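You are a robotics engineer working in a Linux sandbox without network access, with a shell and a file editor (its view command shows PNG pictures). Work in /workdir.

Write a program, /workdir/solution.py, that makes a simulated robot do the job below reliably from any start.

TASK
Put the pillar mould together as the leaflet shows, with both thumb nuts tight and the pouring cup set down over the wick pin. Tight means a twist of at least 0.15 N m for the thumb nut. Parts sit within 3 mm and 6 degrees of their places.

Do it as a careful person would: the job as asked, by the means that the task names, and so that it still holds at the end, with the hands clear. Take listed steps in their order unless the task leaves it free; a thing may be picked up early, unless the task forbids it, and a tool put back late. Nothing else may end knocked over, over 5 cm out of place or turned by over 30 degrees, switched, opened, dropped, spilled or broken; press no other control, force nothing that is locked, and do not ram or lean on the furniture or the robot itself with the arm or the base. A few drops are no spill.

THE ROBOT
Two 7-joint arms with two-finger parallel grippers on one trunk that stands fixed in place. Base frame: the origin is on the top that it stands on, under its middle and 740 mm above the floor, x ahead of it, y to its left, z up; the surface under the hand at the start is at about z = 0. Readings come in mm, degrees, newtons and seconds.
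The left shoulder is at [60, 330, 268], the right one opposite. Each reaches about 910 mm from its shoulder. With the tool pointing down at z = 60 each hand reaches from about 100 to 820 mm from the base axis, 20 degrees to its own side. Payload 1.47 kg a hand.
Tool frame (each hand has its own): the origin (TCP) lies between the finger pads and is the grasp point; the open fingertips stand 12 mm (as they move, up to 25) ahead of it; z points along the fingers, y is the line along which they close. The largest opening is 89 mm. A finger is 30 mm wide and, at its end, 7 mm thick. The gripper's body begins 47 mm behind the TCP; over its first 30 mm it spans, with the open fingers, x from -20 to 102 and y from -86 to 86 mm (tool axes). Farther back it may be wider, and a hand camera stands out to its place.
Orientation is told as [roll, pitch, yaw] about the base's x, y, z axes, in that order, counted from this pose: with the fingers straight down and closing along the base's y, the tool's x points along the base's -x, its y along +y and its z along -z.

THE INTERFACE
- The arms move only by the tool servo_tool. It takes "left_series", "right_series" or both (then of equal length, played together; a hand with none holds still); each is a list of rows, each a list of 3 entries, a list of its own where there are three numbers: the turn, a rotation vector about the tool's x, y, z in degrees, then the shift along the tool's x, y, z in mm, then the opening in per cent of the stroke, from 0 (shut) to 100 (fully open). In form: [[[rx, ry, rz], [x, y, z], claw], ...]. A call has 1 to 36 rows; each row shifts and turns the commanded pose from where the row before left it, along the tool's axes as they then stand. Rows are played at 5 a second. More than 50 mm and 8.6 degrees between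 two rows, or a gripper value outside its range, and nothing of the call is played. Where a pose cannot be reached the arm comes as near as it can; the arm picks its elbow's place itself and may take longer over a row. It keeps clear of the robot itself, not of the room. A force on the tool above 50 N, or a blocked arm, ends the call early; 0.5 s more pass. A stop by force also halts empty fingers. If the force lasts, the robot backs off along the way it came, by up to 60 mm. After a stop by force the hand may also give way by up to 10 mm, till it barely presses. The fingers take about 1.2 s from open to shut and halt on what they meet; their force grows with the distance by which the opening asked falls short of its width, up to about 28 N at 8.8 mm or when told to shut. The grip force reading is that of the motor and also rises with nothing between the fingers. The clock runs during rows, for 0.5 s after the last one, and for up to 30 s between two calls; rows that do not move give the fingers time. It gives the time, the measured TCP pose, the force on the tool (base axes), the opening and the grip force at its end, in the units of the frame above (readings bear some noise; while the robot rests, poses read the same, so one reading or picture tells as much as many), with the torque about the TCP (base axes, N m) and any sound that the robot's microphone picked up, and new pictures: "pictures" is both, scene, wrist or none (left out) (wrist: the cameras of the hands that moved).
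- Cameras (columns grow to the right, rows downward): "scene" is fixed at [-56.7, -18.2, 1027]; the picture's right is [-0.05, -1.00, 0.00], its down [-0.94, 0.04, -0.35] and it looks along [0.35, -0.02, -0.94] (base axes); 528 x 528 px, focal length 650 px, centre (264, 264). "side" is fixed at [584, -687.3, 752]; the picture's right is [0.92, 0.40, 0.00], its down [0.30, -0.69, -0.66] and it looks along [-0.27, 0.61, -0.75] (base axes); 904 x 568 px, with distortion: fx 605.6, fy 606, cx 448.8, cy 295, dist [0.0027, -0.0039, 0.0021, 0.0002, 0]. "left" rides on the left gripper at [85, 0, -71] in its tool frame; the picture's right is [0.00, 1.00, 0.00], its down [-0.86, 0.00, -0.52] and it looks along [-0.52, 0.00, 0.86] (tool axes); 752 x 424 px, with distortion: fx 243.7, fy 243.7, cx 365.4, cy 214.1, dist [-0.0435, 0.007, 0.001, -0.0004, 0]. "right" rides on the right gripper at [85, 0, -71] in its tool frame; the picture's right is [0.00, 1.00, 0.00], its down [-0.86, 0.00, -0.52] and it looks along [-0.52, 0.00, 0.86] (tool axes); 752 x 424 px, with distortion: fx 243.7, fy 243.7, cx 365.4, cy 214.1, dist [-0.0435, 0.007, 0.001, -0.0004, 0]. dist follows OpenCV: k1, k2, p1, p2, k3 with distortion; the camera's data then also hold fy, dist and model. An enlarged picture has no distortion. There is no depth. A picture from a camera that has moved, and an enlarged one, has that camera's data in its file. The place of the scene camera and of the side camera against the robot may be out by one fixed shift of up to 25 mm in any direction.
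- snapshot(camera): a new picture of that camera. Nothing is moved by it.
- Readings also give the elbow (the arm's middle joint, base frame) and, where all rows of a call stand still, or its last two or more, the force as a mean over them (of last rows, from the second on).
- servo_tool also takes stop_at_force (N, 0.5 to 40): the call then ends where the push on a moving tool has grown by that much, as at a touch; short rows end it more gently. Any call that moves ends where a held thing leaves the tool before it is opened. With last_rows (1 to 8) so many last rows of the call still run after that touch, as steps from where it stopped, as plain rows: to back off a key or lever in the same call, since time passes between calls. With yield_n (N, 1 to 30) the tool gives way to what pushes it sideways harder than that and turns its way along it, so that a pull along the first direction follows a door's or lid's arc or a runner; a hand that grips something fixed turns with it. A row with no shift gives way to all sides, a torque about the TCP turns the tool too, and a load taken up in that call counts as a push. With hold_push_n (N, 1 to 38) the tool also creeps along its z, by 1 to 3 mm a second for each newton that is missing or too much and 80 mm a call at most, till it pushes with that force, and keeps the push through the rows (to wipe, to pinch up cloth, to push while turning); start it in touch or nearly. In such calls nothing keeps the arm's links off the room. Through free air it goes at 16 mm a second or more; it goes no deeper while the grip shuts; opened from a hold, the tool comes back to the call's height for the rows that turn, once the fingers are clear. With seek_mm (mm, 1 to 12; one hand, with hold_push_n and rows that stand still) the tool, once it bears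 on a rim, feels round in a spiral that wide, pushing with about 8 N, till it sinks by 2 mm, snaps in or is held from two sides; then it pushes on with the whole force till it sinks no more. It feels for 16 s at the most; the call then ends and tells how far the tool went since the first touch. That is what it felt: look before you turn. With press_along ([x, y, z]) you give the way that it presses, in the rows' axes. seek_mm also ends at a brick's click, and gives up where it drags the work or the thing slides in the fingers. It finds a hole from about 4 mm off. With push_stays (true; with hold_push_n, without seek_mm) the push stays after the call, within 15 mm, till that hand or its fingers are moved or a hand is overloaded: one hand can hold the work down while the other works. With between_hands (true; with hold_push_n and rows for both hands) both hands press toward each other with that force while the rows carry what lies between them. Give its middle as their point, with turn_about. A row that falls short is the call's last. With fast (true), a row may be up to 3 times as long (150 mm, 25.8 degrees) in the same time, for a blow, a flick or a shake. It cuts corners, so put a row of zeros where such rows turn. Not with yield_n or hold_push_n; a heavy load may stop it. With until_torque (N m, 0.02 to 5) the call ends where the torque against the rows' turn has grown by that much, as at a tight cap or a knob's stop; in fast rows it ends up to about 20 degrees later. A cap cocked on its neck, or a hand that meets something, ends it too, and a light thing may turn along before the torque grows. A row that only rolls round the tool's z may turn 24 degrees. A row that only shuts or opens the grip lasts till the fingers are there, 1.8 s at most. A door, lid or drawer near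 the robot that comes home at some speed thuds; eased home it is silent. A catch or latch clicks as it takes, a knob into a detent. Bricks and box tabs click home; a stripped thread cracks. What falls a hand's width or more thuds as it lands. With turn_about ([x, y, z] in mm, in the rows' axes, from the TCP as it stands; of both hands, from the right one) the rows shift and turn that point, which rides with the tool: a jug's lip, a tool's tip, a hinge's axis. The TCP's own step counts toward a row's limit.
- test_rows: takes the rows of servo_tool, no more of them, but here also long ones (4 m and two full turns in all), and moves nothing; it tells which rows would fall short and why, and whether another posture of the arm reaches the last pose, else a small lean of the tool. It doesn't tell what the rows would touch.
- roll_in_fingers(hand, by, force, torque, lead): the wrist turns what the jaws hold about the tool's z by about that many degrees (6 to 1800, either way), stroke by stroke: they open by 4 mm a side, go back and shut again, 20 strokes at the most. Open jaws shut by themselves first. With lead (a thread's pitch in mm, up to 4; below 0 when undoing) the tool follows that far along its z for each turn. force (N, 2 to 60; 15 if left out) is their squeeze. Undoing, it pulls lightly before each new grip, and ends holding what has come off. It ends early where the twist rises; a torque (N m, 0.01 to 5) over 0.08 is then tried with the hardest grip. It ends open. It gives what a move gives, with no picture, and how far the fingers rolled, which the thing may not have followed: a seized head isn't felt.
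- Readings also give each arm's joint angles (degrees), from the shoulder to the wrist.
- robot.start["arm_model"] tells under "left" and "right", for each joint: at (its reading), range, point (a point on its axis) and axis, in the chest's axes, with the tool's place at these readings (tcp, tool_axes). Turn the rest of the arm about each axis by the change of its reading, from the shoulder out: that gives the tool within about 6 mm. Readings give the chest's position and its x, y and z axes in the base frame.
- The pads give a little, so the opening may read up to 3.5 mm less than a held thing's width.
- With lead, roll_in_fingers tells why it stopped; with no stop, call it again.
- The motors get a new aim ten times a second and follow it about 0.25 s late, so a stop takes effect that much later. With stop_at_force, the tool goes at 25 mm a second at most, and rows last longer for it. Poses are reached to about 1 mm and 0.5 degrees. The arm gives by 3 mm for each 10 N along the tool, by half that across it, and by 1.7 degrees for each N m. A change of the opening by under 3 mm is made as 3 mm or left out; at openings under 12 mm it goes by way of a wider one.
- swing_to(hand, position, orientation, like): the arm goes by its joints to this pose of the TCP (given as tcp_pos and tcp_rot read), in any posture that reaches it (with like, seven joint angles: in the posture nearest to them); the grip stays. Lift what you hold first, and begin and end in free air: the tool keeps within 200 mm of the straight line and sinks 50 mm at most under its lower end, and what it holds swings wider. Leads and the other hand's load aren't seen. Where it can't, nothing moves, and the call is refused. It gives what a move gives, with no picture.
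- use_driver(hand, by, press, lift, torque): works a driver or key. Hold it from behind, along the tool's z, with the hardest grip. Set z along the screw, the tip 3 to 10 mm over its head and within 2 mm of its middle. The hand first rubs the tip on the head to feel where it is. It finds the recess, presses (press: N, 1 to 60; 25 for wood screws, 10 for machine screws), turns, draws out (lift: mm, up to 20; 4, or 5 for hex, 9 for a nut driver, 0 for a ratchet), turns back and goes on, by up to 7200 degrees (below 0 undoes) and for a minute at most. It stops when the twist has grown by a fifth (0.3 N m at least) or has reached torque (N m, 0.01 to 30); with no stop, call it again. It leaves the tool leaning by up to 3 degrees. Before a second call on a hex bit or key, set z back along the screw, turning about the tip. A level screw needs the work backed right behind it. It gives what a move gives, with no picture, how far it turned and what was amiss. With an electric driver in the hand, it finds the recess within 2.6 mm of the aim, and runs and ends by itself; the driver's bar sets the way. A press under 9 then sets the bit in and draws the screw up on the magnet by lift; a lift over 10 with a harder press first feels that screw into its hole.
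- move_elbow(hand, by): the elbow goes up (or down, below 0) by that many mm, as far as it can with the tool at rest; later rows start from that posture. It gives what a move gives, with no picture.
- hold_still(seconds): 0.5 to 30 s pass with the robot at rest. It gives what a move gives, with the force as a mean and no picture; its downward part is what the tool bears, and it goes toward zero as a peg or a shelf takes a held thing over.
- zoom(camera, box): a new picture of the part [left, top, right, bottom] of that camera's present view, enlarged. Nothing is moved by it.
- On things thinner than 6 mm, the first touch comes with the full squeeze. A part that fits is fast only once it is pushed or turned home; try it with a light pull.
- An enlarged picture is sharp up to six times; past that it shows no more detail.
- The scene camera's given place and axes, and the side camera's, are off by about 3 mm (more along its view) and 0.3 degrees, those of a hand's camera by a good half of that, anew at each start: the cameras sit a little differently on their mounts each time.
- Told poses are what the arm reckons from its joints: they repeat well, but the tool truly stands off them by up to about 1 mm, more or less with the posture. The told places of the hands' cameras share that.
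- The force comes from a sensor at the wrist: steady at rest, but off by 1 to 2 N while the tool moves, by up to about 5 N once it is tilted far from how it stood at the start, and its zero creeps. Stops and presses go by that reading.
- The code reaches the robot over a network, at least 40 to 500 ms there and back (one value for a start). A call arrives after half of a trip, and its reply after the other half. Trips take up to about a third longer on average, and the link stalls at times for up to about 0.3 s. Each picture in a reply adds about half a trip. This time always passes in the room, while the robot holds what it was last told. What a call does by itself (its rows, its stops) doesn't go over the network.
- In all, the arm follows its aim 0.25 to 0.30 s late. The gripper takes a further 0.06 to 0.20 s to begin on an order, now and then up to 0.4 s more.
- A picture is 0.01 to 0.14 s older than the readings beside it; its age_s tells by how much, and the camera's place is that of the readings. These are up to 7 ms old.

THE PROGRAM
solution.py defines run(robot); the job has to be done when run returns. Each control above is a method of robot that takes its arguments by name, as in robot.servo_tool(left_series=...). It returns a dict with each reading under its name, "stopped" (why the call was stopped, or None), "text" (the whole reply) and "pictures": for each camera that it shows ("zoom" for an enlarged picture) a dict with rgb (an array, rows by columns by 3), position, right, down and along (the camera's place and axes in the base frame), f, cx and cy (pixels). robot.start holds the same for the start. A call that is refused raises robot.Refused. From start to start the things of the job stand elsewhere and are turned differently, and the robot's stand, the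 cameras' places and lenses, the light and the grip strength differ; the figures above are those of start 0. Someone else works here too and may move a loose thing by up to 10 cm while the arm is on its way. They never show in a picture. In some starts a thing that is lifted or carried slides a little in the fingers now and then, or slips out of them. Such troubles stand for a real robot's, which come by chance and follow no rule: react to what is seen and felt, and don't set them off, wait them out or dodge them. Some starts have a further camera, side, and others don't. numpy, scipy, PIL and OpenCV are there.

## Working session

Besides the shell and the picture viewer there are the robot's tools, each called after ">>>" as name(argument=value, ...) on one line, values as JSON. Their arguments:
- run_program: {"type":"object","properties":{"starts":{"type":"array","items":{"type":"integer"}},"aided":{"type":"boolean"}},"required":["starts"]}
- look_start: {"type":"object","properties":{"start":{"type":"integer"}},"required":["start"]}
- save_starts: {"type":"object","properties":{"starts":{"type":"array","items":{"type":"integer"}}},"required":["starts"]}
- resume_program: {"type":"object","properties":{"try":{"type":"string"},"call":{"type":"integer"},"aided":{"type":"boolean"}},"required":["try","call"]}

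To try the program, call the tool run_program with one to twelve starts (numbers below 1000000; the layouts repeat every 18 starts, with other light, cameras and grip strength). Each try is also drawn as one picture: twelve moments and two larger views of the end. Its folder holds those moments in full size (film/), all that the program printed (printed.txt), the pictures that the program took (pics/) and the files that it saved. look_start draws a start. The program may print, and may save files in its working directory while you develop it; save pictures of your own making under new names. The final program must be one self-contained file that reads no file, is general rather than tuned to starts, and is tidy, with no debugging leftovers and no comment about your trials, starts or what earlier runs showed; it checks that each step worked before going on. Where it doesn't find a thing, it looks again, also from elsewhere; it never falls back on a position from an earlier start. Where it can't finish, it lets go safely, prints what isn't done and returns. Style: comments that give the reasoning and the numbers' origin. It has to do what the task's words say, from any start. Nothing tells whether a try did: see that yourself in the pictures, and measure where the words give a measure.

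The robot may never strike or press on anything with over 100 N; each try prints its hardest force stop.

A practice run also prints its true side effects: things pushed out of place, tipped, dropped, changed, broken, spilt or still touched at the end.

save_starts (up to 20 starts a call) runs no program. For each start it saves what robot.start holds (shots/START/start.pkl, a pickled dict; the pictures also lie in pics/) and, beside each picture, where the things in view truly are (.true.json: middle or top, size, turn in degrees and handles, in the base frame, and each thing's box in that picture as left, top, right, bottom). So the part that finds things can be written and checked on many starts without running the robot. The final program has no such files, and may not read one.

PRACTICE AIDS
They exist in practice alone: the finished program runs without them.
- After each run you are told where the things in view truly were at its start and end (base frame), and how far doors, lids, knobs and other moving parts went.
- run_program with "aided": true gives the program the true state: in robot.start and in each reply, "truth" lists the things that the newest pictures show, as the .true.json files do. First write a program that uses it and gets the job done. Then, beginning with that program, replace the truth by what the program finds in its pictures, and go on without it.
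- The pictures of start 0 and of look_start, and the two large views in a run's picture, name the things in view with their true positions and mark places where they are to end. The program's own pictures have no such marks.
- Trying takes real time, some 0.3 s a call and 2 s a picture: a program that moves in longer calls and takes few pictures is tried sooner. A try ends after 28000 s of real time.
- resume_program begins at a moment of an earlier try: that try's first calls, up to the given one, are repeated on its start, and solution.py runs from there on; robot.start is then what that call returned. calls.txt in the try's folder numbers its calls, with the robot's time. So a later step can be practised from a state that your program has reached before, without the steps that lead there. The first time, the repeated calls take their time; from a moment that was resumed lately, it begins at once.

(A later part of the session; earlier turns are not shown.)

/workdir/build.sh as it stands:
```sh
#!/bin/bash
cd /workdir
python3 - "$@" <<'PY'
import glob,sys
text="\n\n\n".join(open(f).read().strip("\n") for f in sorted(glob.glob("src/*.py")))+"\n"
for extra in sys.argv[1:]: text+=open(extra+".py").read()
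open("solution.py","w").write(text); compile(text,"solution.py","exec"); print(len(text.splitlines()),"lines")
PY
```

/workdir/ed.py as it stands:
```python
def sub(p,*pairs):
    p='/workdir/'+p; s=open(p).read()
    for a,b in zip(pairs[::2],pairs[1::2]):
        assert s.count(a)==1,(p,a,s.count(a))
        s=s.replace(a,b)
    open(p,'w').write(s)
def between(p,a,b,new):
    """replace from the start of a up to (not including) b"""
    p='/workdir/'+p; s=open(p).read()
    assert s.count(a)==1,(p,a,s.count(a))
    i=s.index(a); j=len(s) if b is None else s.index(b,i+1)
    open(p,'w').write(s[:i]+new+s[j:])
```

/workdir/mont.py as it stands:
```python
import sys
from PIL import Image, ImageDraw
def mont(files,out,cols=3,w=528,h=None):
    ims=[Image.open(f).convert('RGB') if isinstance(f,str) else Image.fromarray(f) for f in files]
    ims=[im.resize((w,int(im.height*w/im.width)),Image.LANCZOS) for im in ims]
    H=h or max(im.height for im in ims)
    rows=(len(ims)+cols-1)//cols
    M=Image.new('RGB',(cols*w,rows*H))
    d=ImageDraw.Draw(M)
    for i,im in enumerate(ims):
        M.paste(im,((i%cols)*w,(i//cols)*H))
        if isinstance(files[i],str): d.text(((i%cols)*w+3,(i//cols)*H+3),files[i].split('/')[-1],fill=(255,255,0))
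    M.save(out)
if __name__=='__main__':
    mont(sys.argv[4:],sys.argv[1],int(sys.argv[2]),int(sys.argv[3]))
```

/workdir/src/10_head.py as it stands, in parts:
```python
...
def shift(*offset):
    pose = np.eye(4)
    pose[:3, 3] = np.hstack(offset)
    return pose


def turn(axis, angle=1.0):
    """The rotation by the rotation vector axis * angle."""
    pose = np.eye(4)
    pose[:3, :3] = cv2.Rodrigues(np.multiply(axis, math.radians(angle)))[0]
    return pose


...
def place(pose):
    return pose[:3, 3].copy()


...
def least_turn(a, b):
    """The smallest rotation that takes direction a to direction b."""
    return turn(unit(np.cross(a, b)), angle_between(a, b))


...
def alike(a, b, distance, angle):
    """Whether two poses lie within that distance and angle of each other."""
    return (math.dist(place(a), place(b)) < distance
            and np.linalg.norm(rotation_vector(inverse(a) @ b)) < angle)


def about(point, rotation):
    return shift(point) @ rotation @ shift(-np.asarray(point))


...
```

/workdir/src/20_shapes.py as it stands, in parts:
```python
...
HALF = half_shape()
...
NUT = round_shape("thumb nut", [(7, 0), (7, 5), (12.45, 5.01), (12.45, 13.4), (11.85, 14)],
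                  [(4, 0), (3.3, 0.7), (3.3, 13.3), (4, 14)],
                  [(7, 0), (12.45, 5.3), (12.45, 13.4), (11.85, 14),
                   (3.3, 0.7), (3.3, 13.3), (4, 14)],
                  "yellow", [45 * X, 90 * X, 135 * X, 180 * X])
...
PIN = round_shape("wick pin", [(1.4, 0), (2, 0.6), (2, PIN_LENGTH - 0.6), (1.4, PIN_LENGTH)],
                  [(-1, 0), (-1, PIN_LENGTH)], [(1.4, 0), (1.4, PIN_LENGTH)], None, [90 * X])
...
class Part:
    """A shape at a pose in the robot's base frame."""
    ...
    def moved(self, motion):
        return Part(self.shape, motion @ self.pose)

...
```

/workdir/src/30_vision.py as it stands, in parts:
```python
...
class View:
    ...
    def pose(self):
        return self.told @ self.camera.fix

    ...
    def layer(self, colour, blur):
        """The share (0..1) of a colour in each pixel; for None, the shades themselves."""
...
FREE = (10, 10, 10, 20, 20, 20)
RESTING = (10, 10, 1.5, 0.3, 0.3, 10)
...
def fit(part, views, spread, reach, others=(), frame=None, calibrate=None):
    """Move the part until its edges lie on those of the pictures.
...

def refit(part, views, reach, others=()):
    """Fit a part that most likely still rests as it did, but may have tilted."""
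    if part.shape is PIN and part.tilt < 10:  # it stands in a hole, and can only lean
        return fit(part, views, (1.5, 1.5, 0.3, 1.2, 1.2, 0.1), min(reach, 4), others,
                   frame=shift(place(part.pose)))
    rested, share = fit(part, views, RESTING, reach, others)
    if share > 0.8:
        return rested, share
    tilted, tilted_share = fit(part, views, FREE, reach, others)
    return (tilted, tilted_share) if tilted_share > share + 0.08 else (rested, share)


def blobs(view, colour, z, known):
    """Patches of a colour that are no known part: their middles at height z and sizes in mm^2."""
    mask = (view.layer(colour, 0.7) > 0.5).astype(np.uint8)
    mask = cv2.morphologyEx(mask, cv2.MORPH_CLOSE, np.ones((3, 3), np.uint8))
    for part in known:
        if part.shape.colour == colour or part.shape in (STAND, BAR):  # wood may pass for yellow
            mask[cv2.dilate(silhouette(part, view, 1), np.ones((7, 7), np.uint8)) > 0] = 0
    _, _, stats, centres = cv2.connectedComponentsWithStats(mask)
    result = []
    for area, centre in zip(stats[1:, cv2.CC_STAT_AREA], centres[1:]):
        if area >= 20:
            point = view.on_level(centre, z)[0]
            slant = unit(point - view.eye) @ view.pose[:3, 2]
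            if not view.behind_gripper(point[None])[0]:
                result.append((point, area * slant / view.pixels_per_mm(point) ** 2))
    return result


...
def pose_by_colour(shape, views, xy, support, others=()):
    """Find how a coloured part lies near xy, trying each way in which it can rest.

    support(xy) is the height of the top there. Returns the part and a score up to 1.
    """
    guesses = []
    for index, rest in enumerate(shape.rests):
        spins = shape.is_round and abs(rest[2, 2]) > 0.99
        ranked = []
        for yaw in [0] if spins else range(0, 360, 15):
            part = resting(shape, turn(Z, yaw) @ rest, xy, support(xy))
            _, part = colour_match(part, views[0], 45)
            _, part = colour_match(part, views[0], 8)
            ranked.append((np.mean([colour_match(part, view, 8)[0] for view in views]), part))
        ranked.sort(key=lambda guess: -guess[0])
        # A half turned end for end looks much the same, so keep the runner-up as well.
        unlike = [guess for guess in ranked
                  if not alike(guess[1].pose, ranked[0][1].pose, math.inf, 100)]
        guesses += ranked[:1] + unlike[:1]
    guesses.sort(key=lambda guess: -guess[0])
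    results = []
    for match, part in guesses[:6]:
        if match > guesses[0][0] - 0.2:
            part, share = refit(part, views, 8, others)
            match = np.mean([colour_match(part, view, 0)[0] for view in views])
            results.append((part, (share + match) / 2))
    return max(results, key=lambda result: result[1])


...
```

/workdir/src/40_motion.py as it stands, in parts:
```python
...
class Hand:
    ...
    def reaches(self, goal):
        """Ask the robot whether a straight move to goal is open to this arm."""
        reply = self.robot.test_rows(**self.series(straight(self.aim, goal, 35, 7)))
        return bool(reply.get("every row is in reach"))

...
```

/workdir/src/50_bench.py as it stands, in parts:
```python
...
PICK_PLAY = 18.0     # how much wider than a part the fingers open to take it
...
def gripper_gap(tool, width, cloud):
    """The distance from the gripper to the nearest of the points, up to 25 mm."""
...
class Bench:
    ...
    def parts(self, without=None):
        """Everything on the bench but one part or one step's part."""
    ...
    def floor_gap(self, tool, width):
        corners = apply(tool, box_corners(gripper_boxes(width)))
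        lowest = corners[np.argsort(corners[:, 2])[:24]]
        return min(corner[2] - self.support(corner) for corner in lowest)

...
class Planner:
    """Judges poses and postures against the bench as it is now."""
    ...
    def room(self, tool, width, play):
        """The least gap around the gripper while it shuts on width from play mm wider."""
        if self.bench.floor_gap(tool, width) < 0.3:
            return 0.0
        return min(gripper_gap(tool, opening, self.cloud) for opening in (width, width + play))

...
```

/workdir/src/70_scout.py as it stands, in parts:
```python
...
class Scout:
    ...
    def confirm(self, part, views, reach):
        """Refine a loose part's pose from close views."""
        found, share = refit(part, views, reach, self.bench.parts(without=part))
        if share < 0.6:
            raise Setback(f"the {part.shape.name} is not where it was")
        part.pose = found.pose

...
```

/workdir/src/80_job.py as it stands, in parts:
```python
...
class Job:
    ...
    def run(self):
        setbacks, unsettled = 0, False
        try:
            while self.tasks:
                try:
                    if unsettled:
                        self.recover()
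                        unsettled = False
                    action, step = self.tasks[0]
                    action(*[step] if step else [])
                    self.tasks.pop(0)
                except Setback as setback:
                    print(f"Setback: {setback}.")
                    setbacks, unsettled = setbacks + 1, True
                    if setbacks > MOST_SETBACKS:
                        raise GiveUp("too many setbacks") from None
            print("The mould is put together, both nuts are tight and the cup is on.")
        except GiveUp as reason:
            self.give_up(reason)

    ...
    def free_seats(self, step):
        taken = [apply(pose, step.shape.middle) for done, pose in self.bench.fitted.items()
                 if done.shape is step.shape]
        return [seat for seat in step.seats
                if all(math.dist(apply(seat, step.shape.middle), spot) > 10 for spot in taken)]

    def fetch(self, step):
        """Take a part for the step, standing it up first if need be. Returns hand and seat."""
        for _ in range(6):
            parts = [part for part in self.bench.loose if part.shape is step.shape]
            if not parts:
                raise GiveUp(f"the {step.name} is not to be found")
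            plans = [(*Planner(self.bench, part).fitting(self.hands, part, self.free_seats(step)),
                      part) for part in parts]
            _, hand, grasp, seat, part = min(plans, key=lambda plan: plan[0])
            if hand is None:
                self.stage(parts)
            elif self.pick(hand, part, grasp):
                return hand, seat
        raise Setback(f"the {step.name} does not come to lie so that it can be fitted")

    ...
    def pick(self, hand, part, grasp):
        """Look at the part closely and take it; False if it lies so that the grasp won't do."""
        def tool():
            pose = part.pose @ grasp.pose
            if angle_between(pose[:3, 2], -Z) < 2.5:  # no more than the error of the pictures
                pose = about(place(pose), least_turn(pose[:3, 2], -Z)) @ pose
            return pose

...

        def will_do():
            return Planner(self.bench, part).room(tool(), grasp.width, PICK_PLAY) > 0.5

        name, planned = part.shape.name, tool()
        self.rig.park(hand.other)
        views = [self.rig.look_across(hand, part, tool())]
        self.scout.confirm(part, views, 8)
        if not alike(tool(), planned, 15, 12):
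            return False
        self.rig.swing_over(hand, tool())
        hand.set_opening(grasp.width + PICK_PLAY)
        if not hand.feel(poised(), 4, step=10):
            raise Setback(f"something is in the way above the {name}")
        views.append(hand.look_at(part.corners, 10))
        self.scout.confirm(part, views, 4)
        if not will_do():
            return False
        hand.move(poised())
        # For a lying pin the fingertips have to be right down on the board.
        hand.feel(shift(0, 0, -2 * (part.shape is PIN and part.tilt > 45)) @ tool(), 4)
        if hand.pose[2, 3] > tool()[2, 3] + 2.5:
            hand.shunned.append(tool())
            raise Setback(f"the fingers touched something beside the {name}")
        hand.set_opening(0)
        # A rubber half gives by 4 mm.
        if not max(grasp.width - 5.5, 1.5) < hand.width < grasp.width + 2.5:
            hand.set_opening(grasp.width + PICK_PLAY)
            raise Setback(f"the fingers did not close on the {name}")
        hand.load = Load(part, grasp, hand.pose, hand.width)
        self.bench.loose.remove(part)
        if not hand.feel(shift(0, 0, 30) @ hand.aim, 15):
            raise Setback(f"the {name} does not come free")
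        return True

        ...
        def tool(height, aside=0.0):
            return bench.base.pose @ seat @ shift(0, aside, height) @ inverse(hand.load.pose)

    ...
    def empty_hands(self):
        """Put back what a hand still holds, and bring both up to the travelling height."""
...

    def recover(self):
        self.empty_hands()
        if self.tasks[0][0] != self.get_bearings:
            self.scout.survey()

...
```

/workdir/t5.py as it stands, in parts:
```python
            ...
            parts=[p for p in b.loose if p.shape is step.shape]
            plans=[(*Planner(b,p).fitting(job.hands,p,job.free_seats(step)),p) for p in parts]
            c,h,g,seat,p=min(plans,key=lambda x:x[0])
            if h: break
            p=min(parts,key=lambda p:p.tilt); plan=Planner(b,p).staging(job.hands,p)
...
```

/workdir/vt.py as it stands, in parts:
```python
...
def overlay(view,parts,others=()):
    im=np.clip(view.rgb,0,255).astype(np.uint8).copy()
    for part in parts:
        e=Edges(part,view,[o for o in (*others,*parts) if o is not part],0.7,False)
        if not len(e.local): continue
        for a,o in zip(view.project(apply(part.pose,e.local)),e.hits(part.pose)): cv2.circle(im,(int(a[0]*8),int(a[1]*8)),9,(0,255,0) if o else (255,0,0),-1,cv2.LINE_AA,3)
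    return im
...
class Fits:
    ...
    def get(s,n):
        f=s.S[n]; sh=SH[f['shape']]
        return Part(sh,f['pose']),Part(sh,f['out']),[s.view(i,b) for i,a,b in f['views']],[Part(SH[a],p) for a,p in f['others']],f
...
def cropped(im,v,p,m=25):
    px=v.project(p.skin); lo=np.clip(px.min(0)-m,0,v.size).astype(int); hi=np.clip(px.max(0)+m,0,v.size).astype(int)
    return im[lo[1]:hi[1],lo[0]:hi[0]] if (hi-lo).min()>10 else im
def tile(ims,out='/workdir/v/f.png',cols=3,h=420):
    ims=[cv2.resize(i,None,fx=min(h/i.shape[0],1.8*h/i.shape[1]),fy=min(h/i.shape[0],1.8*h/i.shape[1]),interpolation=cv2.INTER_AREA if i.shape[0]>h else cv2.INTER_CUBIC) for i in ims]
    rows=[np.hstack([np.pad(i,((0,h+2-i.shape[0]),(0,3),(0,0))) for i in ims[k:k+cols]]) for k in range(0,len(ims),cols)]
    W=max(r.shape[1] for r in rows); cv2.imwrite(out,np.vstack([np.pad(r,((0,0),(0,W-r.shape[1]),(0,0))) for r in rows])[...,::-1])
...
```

```bash
cd /workdir && cat > e.py <<'E'
from ed import *
sub('src/80_job.py','''    def fetch(self, step):''','''    def plan(self, step, parts):
        """The best (cost, hand, grasp, seat, part) for the step; no hand if there is none."""
        def fitting(part, seats):
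            return *Planner(self.bench, part).fitting(self.hands, part, seats), part

        seats = self.free_seats(step)
        if step.shape is HALF and len(parts) == len(seats) == 2:
            # The wrists turn less than a full turn, so it matters which half goes on which side.
            pairs = [[fitting(part, [seat]) for part, seat in zip(parts, order)]
                     for order in (seats, seats[::-1])]
            plans = min(pairs, key=lambda pair: sum(min(plan[0], 50) for plan in pair))
        else:
            plans = [fitting(part, seats) for part in parts]
        return min(plans, key=lambda plan: plan[0])

    def fetch(self, step):''',
'''            plans = [(*Planner(self.bench, part).fitting(self.hands, part, self.free_seats(step)),
                      part) for part in parts]
            _, hand, grasp, seat, part = min(plans, key=lambda plan: plan[0])
''','''            _, hand, grasp, seat, part = self.plan(step, parts)
''')
sub('t5.py','''            plans=[(*Planner(b,p).fitting(job.hands,p,job.free_seats(step)),p) for p in parts]
            c,h,g,seat,p=min(plans,key=lambda x:x[0])
''','''            c,h,g,seat,p=job.plan(step,parts)
''')
E
python3 e.py; timeout 560 python3 t5.py 11 14 2 3 5 9; ./build.sh dbg
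```

```text
start 11 [313.  30.   9.]
   stage mould half mid [193. 333.  49.] yaw -169.00 tilt 0.00 axis [0. 0. 1.]: w22 c0.6 l at [214. 337.  77.] lean 30 x11 -> l at [308. 330.  77.] lean 30 x45 tilt 0 cpu 3.0
  second mould half cost 8.9 gc 0.0 l at [297. 311.  89.] lean 0 x-45 -> l at [330.  30. 107.] lean 0 x0 cpu 3.0
start 14 [313.  80.   9.]
   stage mould half mid [185. 273.  49.] yaw -46.00 tilt 0.00 axis [0. 0. 1.]: w22 c0.1 r at [198. 259.  78.] lean 15 x-46 -> r at [413. 286.  78.] lean 15 x-90 tilt 0 cpu 4.8
  second mould half cost 6.2 gc 0.0 l at [419. 305.  89.] lean 0 x-0 -> l at [330.  80. 107.] lean 0 x0 cpu 4.8
start 2 [313.  80.   9.]
   stage mould half mid [252. 414.  49.] yaw -14.00 tilt 0.00 axis [0. 0. 1.]: w22 c0.1 l at [271. 409.  78.] lean 15 x166 -> l at [433. 444.  78.] lean 15 x-90 tilt 0 cpu 2.4
start 3 [363.  80.   9.]
   stage mould half mid [250. 321.  49.] yaw -33.00 tilt 0.00 axis [0. 0. 1.]: w50 c0.1 r at [249. 320.  77.] lean 15 x57 -> r at [ 483. -263.   77.] lean 15 x-90 tilt 0 cpu 1.4
start 5 [363.  80.   9.]
   stage mould half mid [240. 387.  49.] yaw -125.00 tilt 0.00 axis [0. 0. 1.]: w22 c0.1 l at [251. 403.  78.] lean 15 x55 -> l at [462. 425.  78.] lean 15 x-0 tilt 0 cpu 2.5
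start 9 [363.  30.   9.]
   stage mould half mid [257. 357.  49.] yaw 119.00 tilt 0.00 axis [0. 0. 1.]: w22 c0.1 r at [266. 340.  78.] lean 15 x119 -> r at [283. 206.  78.] lean 15 x90 tilt 0 cpu 2.5
1997 lines
```

>>> run_program(starts=[1,4])

```text
start 1: the program ran to its end; ended at 554 s after 403 calls; force stops 0; side effects: none; picture: runs/010_start1/film.png
truly, at the start (base frame, mm): wick pin middle [413.0, 180.0, 75.0], turned -90.0 degrees; mould half middle [223.0, -45.0, 49.0], turned -137.0 degrees; mould half middle [224.0, 248.0, 49.0], turned 103.0 degrees; clamp collar middle [298.0, -190.0, 21.0], turned -90.0 degrees; top plate middle [403.0, -190.0, 21.0], turned -90.0 degrees; pouring cup middle [349.0, 339.0, 25.0], turned -142.0 degrees; thumb nut middle [495.0, -86.0, 16.0], turned -179.0 degrees; thumb nut middle [540.0, -253.0, 12.0], turned 96.0 degrees; mould base middle [363.0, 30.0, 70.0], turned -90.0 degrees; pillar mould leaflet middle [649.0, 34.0, 133.0], turned -90.0 degrees; grey work board middle [373.0, 30.0, 17.0], turned -90.0 degrees
truly, at the end (base frame, mm): wick pin middle [413.0, 180.0, 75.0], turned -90.0 degrees; mould half middle [223.0, -45.0, 49.0], turned -137.0 degrees; mould half middle [224.0, 248.0, 49.0], turned 103.0 degrees; clamp collar middle [298.0, -190.0, 21.0], turned -90.0 degrees; top plate middle [403.0, -190.0, 21.0], turned -90.0 degrees; pouring cup middle [349.0, 339.0, 25.0], turned -142.0 degrees; thumb nut middle [495.0, -86.0, 16.0], turned -179.0 degrees; thumb nut middle [540.0, -253.0, 12.0], turned 96.0 degrees
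Setback: the left arm cannot come down there.
Setback: the left arm cannot come down there.
Setback: the left arm cannot come down there.
Setback: the left arm cannot come down there.
Setback: the left arm cannot come down there.
Setback: the left arm cannot come down there.
Setback: the left arm cannot come down there.
Setback: the left arm cannot come down there.
Setback: the left arm cannot come down there.
Setback: the left arm cannot come down there.
Setback: the left arm cannot come down there.
Setback: the right arm cannot come down there.
Setback: the right arm cannot come down there.
Setback: the right arm cannot come down there.
Setback: the right arm cannot come down there.
Setback: the right arm cannot come down there.
Setback: the right arm cannot come down there.
Giving up: too many setbacks. Not done: fit the wick pin, fit the first mould half, fit the second mould half, fit the clamp collar, fit the top plate, fit the first thumb nut, tighten the first thumb nut, fit the second thumb nut, tighten the second thumb nut, fit the pouring cup.
cpu 151 pictures 198 calls 403

start 4: the program ran to its end; ended at 640 s after 402 calls; force stops 0; side effects: none; picture: runs/010_start4/film.png
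truly, at the start (base frame, mm): wick pin middle [413.0, 230.0, 75.0], turned -90.0 degrees; mould half middle [239.0, -8.0, 49.0], turned 100.0 degrees; mould half middle [159.0, 262.0, 11.0], turned 56.0 degrees; clamp collar middle [298.0, -140.0, 21.0], turned -90.0 degrees; top plate middle [403.0, -140.0, 21.0], turned -90.0 degrees; pouring cup middle [401.0, 361.0, 25.0], turned 139.0 degrees; thumb nut middle [452.0, 187.0, 16.0], turned 151.0 degrees; thumb nut middle [460.0, -192.0, 16.0], turned -136.0 degrees; pillar mould leaflet middle [646.0, 83.0, 133.0], turned -92.0 degrees; mould base middle [363.0, 80.0, 70.0], turned -90.0 degrees; grey work board middle [373.0, 80.0, 17.0], turned -90.0 degrees
truly, at the end (base frame, mm): wick pin middle [413.0, 230.0, 75.0], turned -90.0 degrees; mould half middle [239.0, -8.0, 49.0], turned 100.0 degrees; mould half middle [159.0, 262.0, 11.0], turned 56.0 degrees; clamp collar middle [298.0, -140.0, 21.0], turned -90.0 degrees; top plate middle [403.0, -140.0, 21.0], turned -90.0 degrees; pouring cup middle [401.0, 361.0, 25.0], turned 139.0 degrees; thumb nut middle [452.0, 187.0, 16.0], turned 151.0 degrees; thumb nut middle [460.0, -192.0, 16.0], turned -136.0 degrees
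Setback: the left arm cannot come down there.
Setback: the left arm cannot come down there.
Setback: the left arm cannot come down there.
Setback: the left arm cannot come down there.
Setback: the left arm cannot come down there.
Setback: the left arm cannot come down there.
Setback: the left arm cannot come down there.
Setback: the left arm cannot come down there.
Setback: the left arm cannot come down there.
Setback: the left arm cannot come down there.
Setback: the left arm cannot come down there.
Setback: the right arm cannot come down there.
Setback: the right arm cannot come down there.
Setback: the right arm cannot come down there.
Setback: the right arm cannot come down there.
Setback: the right arm cannot come down there.
Setback: the right arm cannot come down there.
Giving up: too many setbacks. Not done: fit the wick pin, fit the first mould half, fit the second mould half, fit the clamp collar, fit the top plate, fit the first thumb nut, tighten the first thumb nut, fit the second thumb nut, tighten the second thumb nut, fit the pouring cup.
cpu 154 pictures 198 calls 402
```

```bash
cd /workdir; cat > L <<'E'
#!/bin/bash
# L run_start [grep pattern] [cols] : compact log
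r=${1%_*}; s=${1#*_}; [ "$r" = "$1" ] && s='*'
d=$(ls -d /workdir/runs/$(printf %03d $r)_start$s | head -1); shift
grep -vE "swing<|move<travel|set_opening<pick.*F\(-?0\.[0-9],-?0\.[0-9],-?0\.[0-9]\).*w(2[12]|6[3-9]|7[0-9]|4[23])" $d/log.txt | grep -E "${1:-.}" | cut -c1-${2:-200}
E
sed -i "s|def rundir(r): .*|def rundir(r):\n    r,_,s=str(r).partition('_'); return glob.glob(f'/workdir/runs/{int(r):03d}_start{s or chr(42)}')[0]|" vt.py
./L 10_1 "" 250 | head -42;  ./L 10_4 by_colour 200 | head -12
```

```text
   fit1 find_base<get_bearings mould base (363.78,30.07,68.73) yaw 89.84 tilt 0.18 share 0.97 moved (-0.2,2.1,-0.8) (-0.1,0.1,-0.2)
   fit2 calibrate<get_bearings mould base (362.59,30.12,69.50) yaw -90.09 tilt 0.01 share 0.96 moved (-1.2,0.1,-0.0) (0.0,0.0,0.1) fix [1.86 2.18 0.94] [-0.05  0.09  0.06]
   fit3 calibrate<get_bearings mould base (362.76,29.90,69.50) yaw -90.15 tilt 0.01 share 0.96 moved (0.2,-0.2,-0.0) (-0.0,0.0,-0.1) fix [-0.12  1.27  0.21] [0.11 0.   0.02]
   fit4 by_colour [210.88 249.76] mould half (223.04,248.14,48.57) yaw 102.92 tilt 0.03 score 0.96
   fit5 by_colour [216.55 -40.26] mould half (223.07,-44.68,49.21) yaw -137.23 tilt 0.13 score 0.96
   fit6 by_colour [ 295.48 -189.9 ] clamp collar (297.38,-189.89,20.70) yaw 89.81 tilt 0.39 score 0.92
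   fit7 by_colour [ 539.28 -252.82] thumb nut (539.46,-253.22,10.57) yaw 89.79 tilt 54.65 score 0.81
   fit8 by_colour [ 539.28 -252.82] pouring cup (551.14,-258.14,23.07) yaw 169.98 tilt 89.85 score 0.37
   fit9 by_colour [494.98 -86.59] thumb nut (494.76,-86.69,16.53) yaw -0.00 tilt 0.07 score 0.87
   fit10 by_colour [494.98 -86.59] pouring cup (493.53,-77.49,32.30) yaw 76.94 tilt 89.89 score 0.31
   fit11 by_colour [344.86 343.47] thumb nut (332.42,336.97,21.00) yaw -65.17 tilt 106.95 score 0.52
   fit12 by_colour [344.86 343.47] pouring cup (348.69,338.94,24.56) yaw -0.00 tilt 0.11 score 0.93
   fit13 find_standing_pin<survey wick pin (412.98,180.14,74.46) yaw -90.15 tilt 0.25 share 0.99 moved (-0.4,0.3,-0.0) (-0.1,0.2,-0.0)
   fit14 find_grey<survey top plate (402.67,-190.07,21.23) yaw 89.88 tilt 0.33 share 0.94 moved (0.7,0.0,4.2) (-0.2,0.3,-0.1)
   fit15 confirm<pick wick pin (413.09,180.17,74.47) yaw -90.15 tilt 0.49 share 0.95 moved (-0.2,0.0,0.0) (-0.0,0.2,-0.0)
#48 test_rows every row is in reach
Setback: the left arm cannot come down there.
   fit16 by_colour [210.84 249.74] mould half (222.99,248.14,48.68) yaw 102.91 tilt 0.03 score 0.96
   fit17 by_colour [216.4 -40.3] mould half (223.07,-44.89,49.47) yaw -137.24 tilt 0.13 score 0.96
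   fit18 by_colour [ 295.52 -190.69] clamp collar (297.27,-190.08,20.85) yaw -90.27 tilt 0.42 score 0.94
   fit19 by_colour [ 539.26 -253.2 ] thumb nut (539.36,-253.51,11.10) yaw 89.82 tilt 54.54 score 0.83
   fit20 by_colour [ 539.26 -253.2 ] pouring cup (551.24,-258.20,22.84) yaw 171.05 tilt 89.99 score 0.43
   fit21 by_colour [495.07 -86.89] thumb nut (494.73,-86.89,16.59) yaw 0.00 tilt 0.04 score 0.84
   fit22 by_colour [495.07 -86.89] pouring cup (499.04,-77.95,31.99) yaw -92.86 tilt 89.98 score 0.29
   fit23 by_colour [344.66 343.62] thumb nut (330.94,338.64,21.23) yaw -48.16 tilt 53.75 score 0.54
   fit24 by_colour [344.66 343.62] pouring cup (348.81,338.84,24.97) yaw -0.00 tilt 0.13 score 0.94
   fit25 find_standing_pin<survey wick pin (413.03,180.05,74.46) yaw -90.15 tilt 0.27 share 0.99 moved (-0.4,0.2,-0.0) (-0.1,0.3,0.0)
   fit26 find_grey<survey top plate (402.63,-190.34,21.37) yaw 89.85 tilt 0.20 share 0.91 moved (0.6,-0.2,4.4) (-0.0,0.2,-0.2)
   fit27 confirm<pick wick pin (413.19,180.24,74.43) yaw -90.15 tilt 0.49 share 0.94 moved (-0.1,0.1,-0.0) (-0.1,0.2,0.0)
#70 test_rows every row is in reach
Setback: the left arm cannot come down there.
   fit28 by_colour [210.84 249.89] mould half (223.30,248.30,48.69) yaw 102.91 tilt 0.03 score 0.95
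   fit29 by_colour [216.75 -40.39] mould half (223.20,-44.94,49.21) yaw -137.24 tilt 0.14 score 0.96
   fit30 by_colour [ 296.3  -190.59] clamp collar (297.37,-190.11,20.65) yaw 89.76 tilt 0.38 score 0.91
   fit31 by_colour [ 539.33 -252.88] thumb nut (539.54,-253.56,10.48) yaw 89.91 tilt 54.69 score 0.82
   fit32 by_colour [ 539.33 -252.88] pouring cup (552.48,-251.66,23.02) yaw -14.07 tilt 90.01 score 0.41
   fit33 by_colour [495.21 -87.05] thumb nut (494.86,-86.97,16.45) yaw 0.01 tilt 0.06 score 0.85
   fit34 by_colour [495.21 -87.05] pouring cup (493.90,-76.84,31.97) yaw 74.92 tilt 90.07 score 0.30
   fit35 by_colour [345.22 343.7 ] thumb nut (336.63,330.95,24.39) yaw -44.33 tilt 100.37 score 0.57
   fit36 by_colour [345.22 343.7 ] pouring cup (348.96,339.13,24.65) yaw -0.01 tilt 0.12 score 0.94
   fit37 find_standing_pin<survey wick pin (413.22,180.27,74.46) yaw -90.15 tilt 0.33 share 1.00 moved (-0.3,0.4,-0.0) (-0.1,0.3,-0.0)
   fit38 find_grey<survey top plate (402.75,-190.38,21.11) yaw 89.86 tilt 0.22 share 0.92 moved (0.7,-0.3,4.1) (-0.1,0.2,-0.1)
   fit4 by_colour [185.37 257.49] mould half (158.72,262.98,10.83) yaw 55.41 tilt 89.94 score 0.96
   fit5 by_colour [227.62   1.42] mould half (238.91,-7.43,49.42) yaw 100.28 tilt 0.14 score 0.97
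   fit6 by_colour [ 296.27 -137.83] clamp collar (297.90,-139.41,20.97) yaw 90.03 tilt 0.39 score 0.93
   fit7 by_colour [ 460.23 -191.53] thumb nut (459.29,-190.59,16.35) yaw 101.98 tilt 11.28 score 0.76
   fit8 by_colour [ 460.23 -191.53] pouring cup (449.84,-190.89,28.31) yaw 169.31 tilt 54.95 score 0.26
   fit9 by_colour [452.18 187.7 ] thumb nut (452.05,187.12,15.73) yaw -0.01 tilt 0.02 score 0.71
   fit10 by_colour [452.18 187.7 ] pouring cup (449.71,198.53,22.86) yaw 0.00 tilt 177.45 score 0.25
   fit11 by_colour [399.26 366.98] thumb nut (387.02,360.83,24.29) yaw -71.39 tilt 107.64 score 0.47
   fit12 by_colour [399.26 366.98] pouring cup (401.65,361.45,25.23) yaw -0.00 tilt 0.10 score 0.93
   fit16 by_colour [185.7  257.18] mould half (159.02,262.65,10.83) yaw 55.40 tilt 89.97 score 0.96
   fit17 by_colour [227.63   1.46] mould half (238.97,-7.51,49.49) yaw 100.29 tilt 0.15 score 0.97
   fit18 by_colour [ 296.57 -138.71] clamp collar (297.98,-139.45,21.05) yaw 89.99 tilt 0.42 score 0.91
```

```bash
cd /workdir && cat > e.py <<'E'
from ed import *
sub('src/40_motion.py','return bool(reply.get("every row is in reach"))','return "every row is in reach" in reply["text"]')
E
python3 e.py; cat > t6.py <<'E'
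from vt import *
ims=[]
for r,n in (('10_4',7),('10_4',9),('10_1',7),('10_1',9),('10_1',12)):
    F=Fits(r); a,b,views,others,f=F.get(n); v=views[0]
    ims.append(cropped(overlay(v,[b],others),v,b,40))
    ims.append(cropped(np.repeat((255*v.layer('yellow',0.7)).astype(np.uint8)[...,None],3,2),v,b,40))
tile(ims,cols=6,h=190)
E
python3 t6.py
```

```text
(no output)
```

View /workdir/v/f.png

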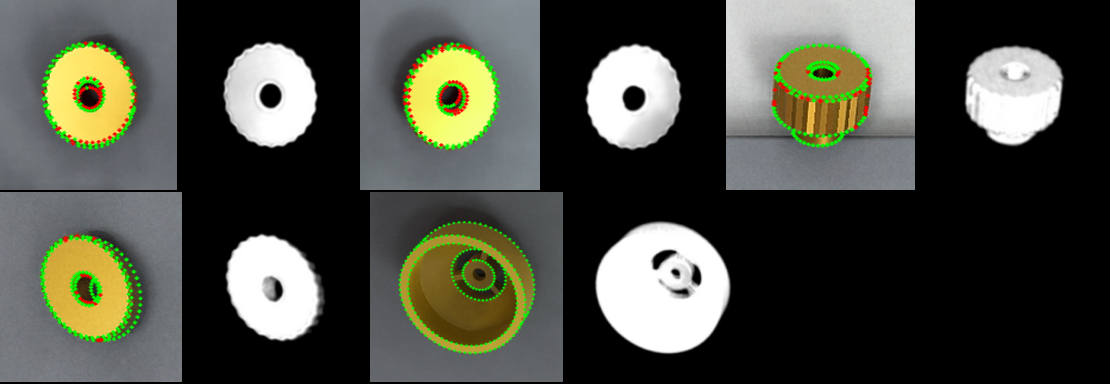

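```bash
cd /workdir && cat > e.py <<'E'
from ed import *
between('src/30_vision.py','def refit','def blobs','''def levelled(part):
    """The part turned by the least angle that lays it squarely on a level top."""
    up = part.pose[2, :3]
    if part.shape.is_round and abs(up[2]) < 0.7:
        square = up * (1, 1, 0)
    else:
        square = up * (abs(up) == abs(up).max())
    return part.moved(about(part.middle, least_turn(part.pose[:3, :3] @ square, Z)))


def refit(part, views, reach, others=()):
    """Fit a part that most likely rests squarely, but may lean on something."""
    if part.shape is PIN and part.tilt < 10:  # it stands in a hole, and can only lean
        return fit(part, views, (1.5, 1.5, 0.3, 1.2, 1.2, 0.1), min(reach, 4), others,
                   frame=shift(place(part.pose)))
    rested, share = levelled(part), 0.0
    if alike(rested.pose, part.pose, math.inf, 20):
        rested, share = fit(rested, views, RESTING, reach, others)
    if share > 0.85:
        return rested, share
    tilted, tilted_share = fit(part, views, FREE, reach, others)
    return (tilted, tilted_share) if tilted_share > share + 0.08 else (rested, share)


''')
sub('src/30_vision.py','''            results.append((part, (share + match) / 2))''','''            results.append((part, (share + match) / 2 + 0.03 * (part.tilt < 5)))''',
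'''    Returns the part and a score up to 1.''' if 0 else '''Returns the part and a score up to 1.
''','''Returns the part and a score up to 1,
    which favours the upright pose a little, as the likeliest.
''')
sub('src/70_scout.py','''        found, share = refit(part, views, reach, self.bench.parts(without=part))
''','''        others = self.bench.parts(without=part)
        found, share = refit(part, views, reach, others)
        if part.shape in (HALF, NUT):  # from afar these look much the same end for end
            flipped = Part(part.shape, found.pose @ about(part.shape.middle, turn(Y, 180)))
            flipped, flipped_share = refit(flipped, views, 4, others)
            if flipped_share > share + 0.05:
                found, share = flipped, flipped_share
''')
sub('src/80_job.py','''        def will_do():
            return Planner(self.bench, part).room(tool(), grasp.width, PICK_PLAY) > 0.5
''','''        def will_do():
            return (alike(tool(), planned, 15, 12)
                    and Planner(self.bench, part).room(tool(), grasp.width, PICK_PLAY) > 0.5)
''','''        if not alike(tool(), planned, 15, 12):
''','''        if not will_do():
''','hand.width < grasp.width + 2.5','hand.width < grasp.width + 1.3',
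'''        setbacks, unsettled = 0, False
''','''        setbacks, pending = 0, None
''','''                    if unsettled:
                        self.recover()
                        unsettled = False
''','''                    if pending:
                        self.recover(pending)
                        pending = None
''','setbacks, unsettled = setbacks + 1, True','setbacks, pending = setbacks + 1, setback',
'''    def recover(self):
        self.empty_hands()
        if self.tasks[0][0] != self.get_bearings:
''','''    def recover(self, setback):
        undisturbed = isinstance(setback, OutOfReach) and not any(h.load for h in self.hands)
        self.empty_hands()
        if not undisturbed and self.tasks[0][0] != self.get_bearings:
''')
sub('src/50_bench.py','if self.bench.floor_gap(tool, width) < 0.3:\n            return 0.0\n        return min(gripper_gap(tool, opening, self.cloud) for opening in (width, width + play))',
'if self.bench.floor_gap(tool, width) < 0.3:\n            return 0.0\n        return min(gripper_gap(tool, opening, self.cloud) for opening in (width, width + play))')
E
python3 e.py; ./build.sh dbg
```

```text
2018 lines
```

>>> run_program(starts=[1,4])

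```text
start 1: the program ran to its end; ended at 678 s after 425 calls; force stops 0; side effects: none; picture: runs/011_start1/film.png
truly, at the start (base frame, mm): wick pin middle [413.0, 180.0, 75.0], turned -90.0 degrees; mould half middle [223.0, -45.0, 49.0], turned -137.0 degrees; mould half middle [224.0, 248.0, 49.0], turned 103.0 degrees; clamp collar middle [298.0, -190.0, 21.0], turned -90.0 degrees; top plate middle [403.0, -190.0, 21.0], turned -90.0 degrees; pouring cup middle [349.0, 339.0, 25.0], turned -142.0 degrees; thumb nut middle [495.0, -86.0, 16.0], turned -179.0 degrees; thumb nut middle [540.0, -253.0, 12.0], turned 96.0 degrees; mould base middle [363.0, 30.0, 70.0], turned -90.0 degrees; pillar mould leaflet middle [649.0, 34.0, 133.0], turned -90.0 degrees; grey work board middle [373.0, 30.0, 17.0], turned -90.0 degrees
truly, at the end (base frame, mm): wick pin middle [363.0, 29.0, 75.0], turned -90.0 degrees; mould half middle [374.0, 29.0, 67.0], turned -90.0 degrees; mould half middle [352.0, 29.0, 67.0], turned 90.0 degrees; clamp collar middle [363.0, 29.0, 71.0], turned -90.0 degrees; top plate middle [363.0, 29.0, 111.0], turned 90.0 degrees; pouring cup middle [349.0, 339.0, 25.0], turned -142.0 degrees; thumb nut middle [363.0, -27.0, 128.0], turned 0.0 degrees; thumb nut middle [540.0, -253.0, 12.0], turned 97.0 degrees
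Setback: the mould half has slipped out of the fingers.
Setback: the right arm fell short of a pose.
Setback: the right arm fell short of a pose.
Setback: the right arm fell short of a pose.
Setback: the right arm fell short of a pose.
Setback: the right arm fell short of a pose.
Setback: the right arm fell short of a pose.
Setback: the right arm fell short of a pose.
Setback: the right arm fell short of a pose.
Setback: the right arm fell short of a pose.
Setback: the right arm fell short of a pose.
Setback: the right arm fell short of a pose.
Setback: the right arm fell short of a pose.
Setback: the right arm fell short of a pose.
Setback: the right arm fell short of a pose.
Setback: the right arm fell short of a pose.
Setback: the right arm fell short of a pose.
Giving up: too many setbacks. Not done: tighten the first thumb nut, fit the second thumb nut, tighten the second thumb nut, fit the pouring cup.
cpu 33 pictures 93 calls 425

start 4: the program ran to its end; ended at 400 s after 233 calls; force stops 0; side effects: none; picture: runs/011_start4/film.png
truly, at the start (base frame, mm): wick pin middle [413.0, 230.0, 75.0], turned -90.0 degrees; mould half middle [239.0, -8.0, 49.0], turned 100.0 degrees; mould half middle [159.0, 262.0, 11.0], turned 56.0 degrees; clamp collar middle [298.0, -140.0, 21.0], turned -90.0 degrees; top plate middle [403.0, -140.0, 21.0], turned -90.0 degrees; pouring cup middle [401.0, 361.0, 25.0], turned 139.0 degrees; thumb nut middle [452.0, 187.0, 16.0], turned 151.0 degrees; thumb nut middle [460.0, -192.0, 16.0], turned -136.0 degrees; pillar mould leaflet middle [646.0, 83.0, 133.0], turned -92.0 degrees; mould base middle [363.0, 80.0, 70.0], turned -90.0 degrees; grey work board middle [373.0, 80.0, 17.0],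 turned -90.0 degrees
truly, at the end (base frame, mm): wick pin middle [363.0, 79.0, 75.0], turned -120.0 degrees; mould half middle [374.0, 80.0, 67.0], turned -90.0 degrees; mould half middle [159.0, 262.0, 11.0], turned 56.0 degrees; clamp collar middle [298.0, -140.0, 21.0], turned -90.0 degrees; top plate middle [403.0, -140.0, 21.0], turned -90.0 degrees; pouring cup middle [401.0, 361.0, 25.0], turned 139.0 degrees; thumb nut middle [452.0, 187.0, 16.0], turned 151.0 degrees; thumb nut middle [460.0, -192.0, 16.0], turned -135.0 degrees
Setback: the right arm cannot swing there: it found no way there; nothing moved.
Setback: the right arm cannot swing there: it found no way there; nothing moved.
Setback: the right arm cannot swing there: it found no way there; nothing moved.
Setback: the right arm cannot swing there: it found no way there; nothing moved.
Setback: the right arm cannot swing there: it found no way there; nothing moved.
Setback: the right arm cannot swing there: it found no way there; nothing moved.
Setback: the right arm cannot swing there: it found no way there; nothing moved.
Setback: the right hand finds no place to look from.
Setback: the right hand finds no place to look from.
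Setback: the right hand finds no place to look from.
Setback: the right hand finds no place to look from.
Setback: the right hand finds no place to look from.
Setback: the right hand finds no place to look from.
Setback: the right hand finds no place to look from.
Setback: the right hand finds no place to look from.
Setback: the right hand finds no place to look from.
Setback: the right hand finds no place to look from.
Giving up: too many setbacks. Not done: fit the second mould half, fit the clamp collar, fit the top plate, fit the first thumb nut, tighten the first thumb nut, fit the second thumb nut, tighten the second thumb nut, fit the pouring cup.
cpu 116 pictures 107 calls 226
```

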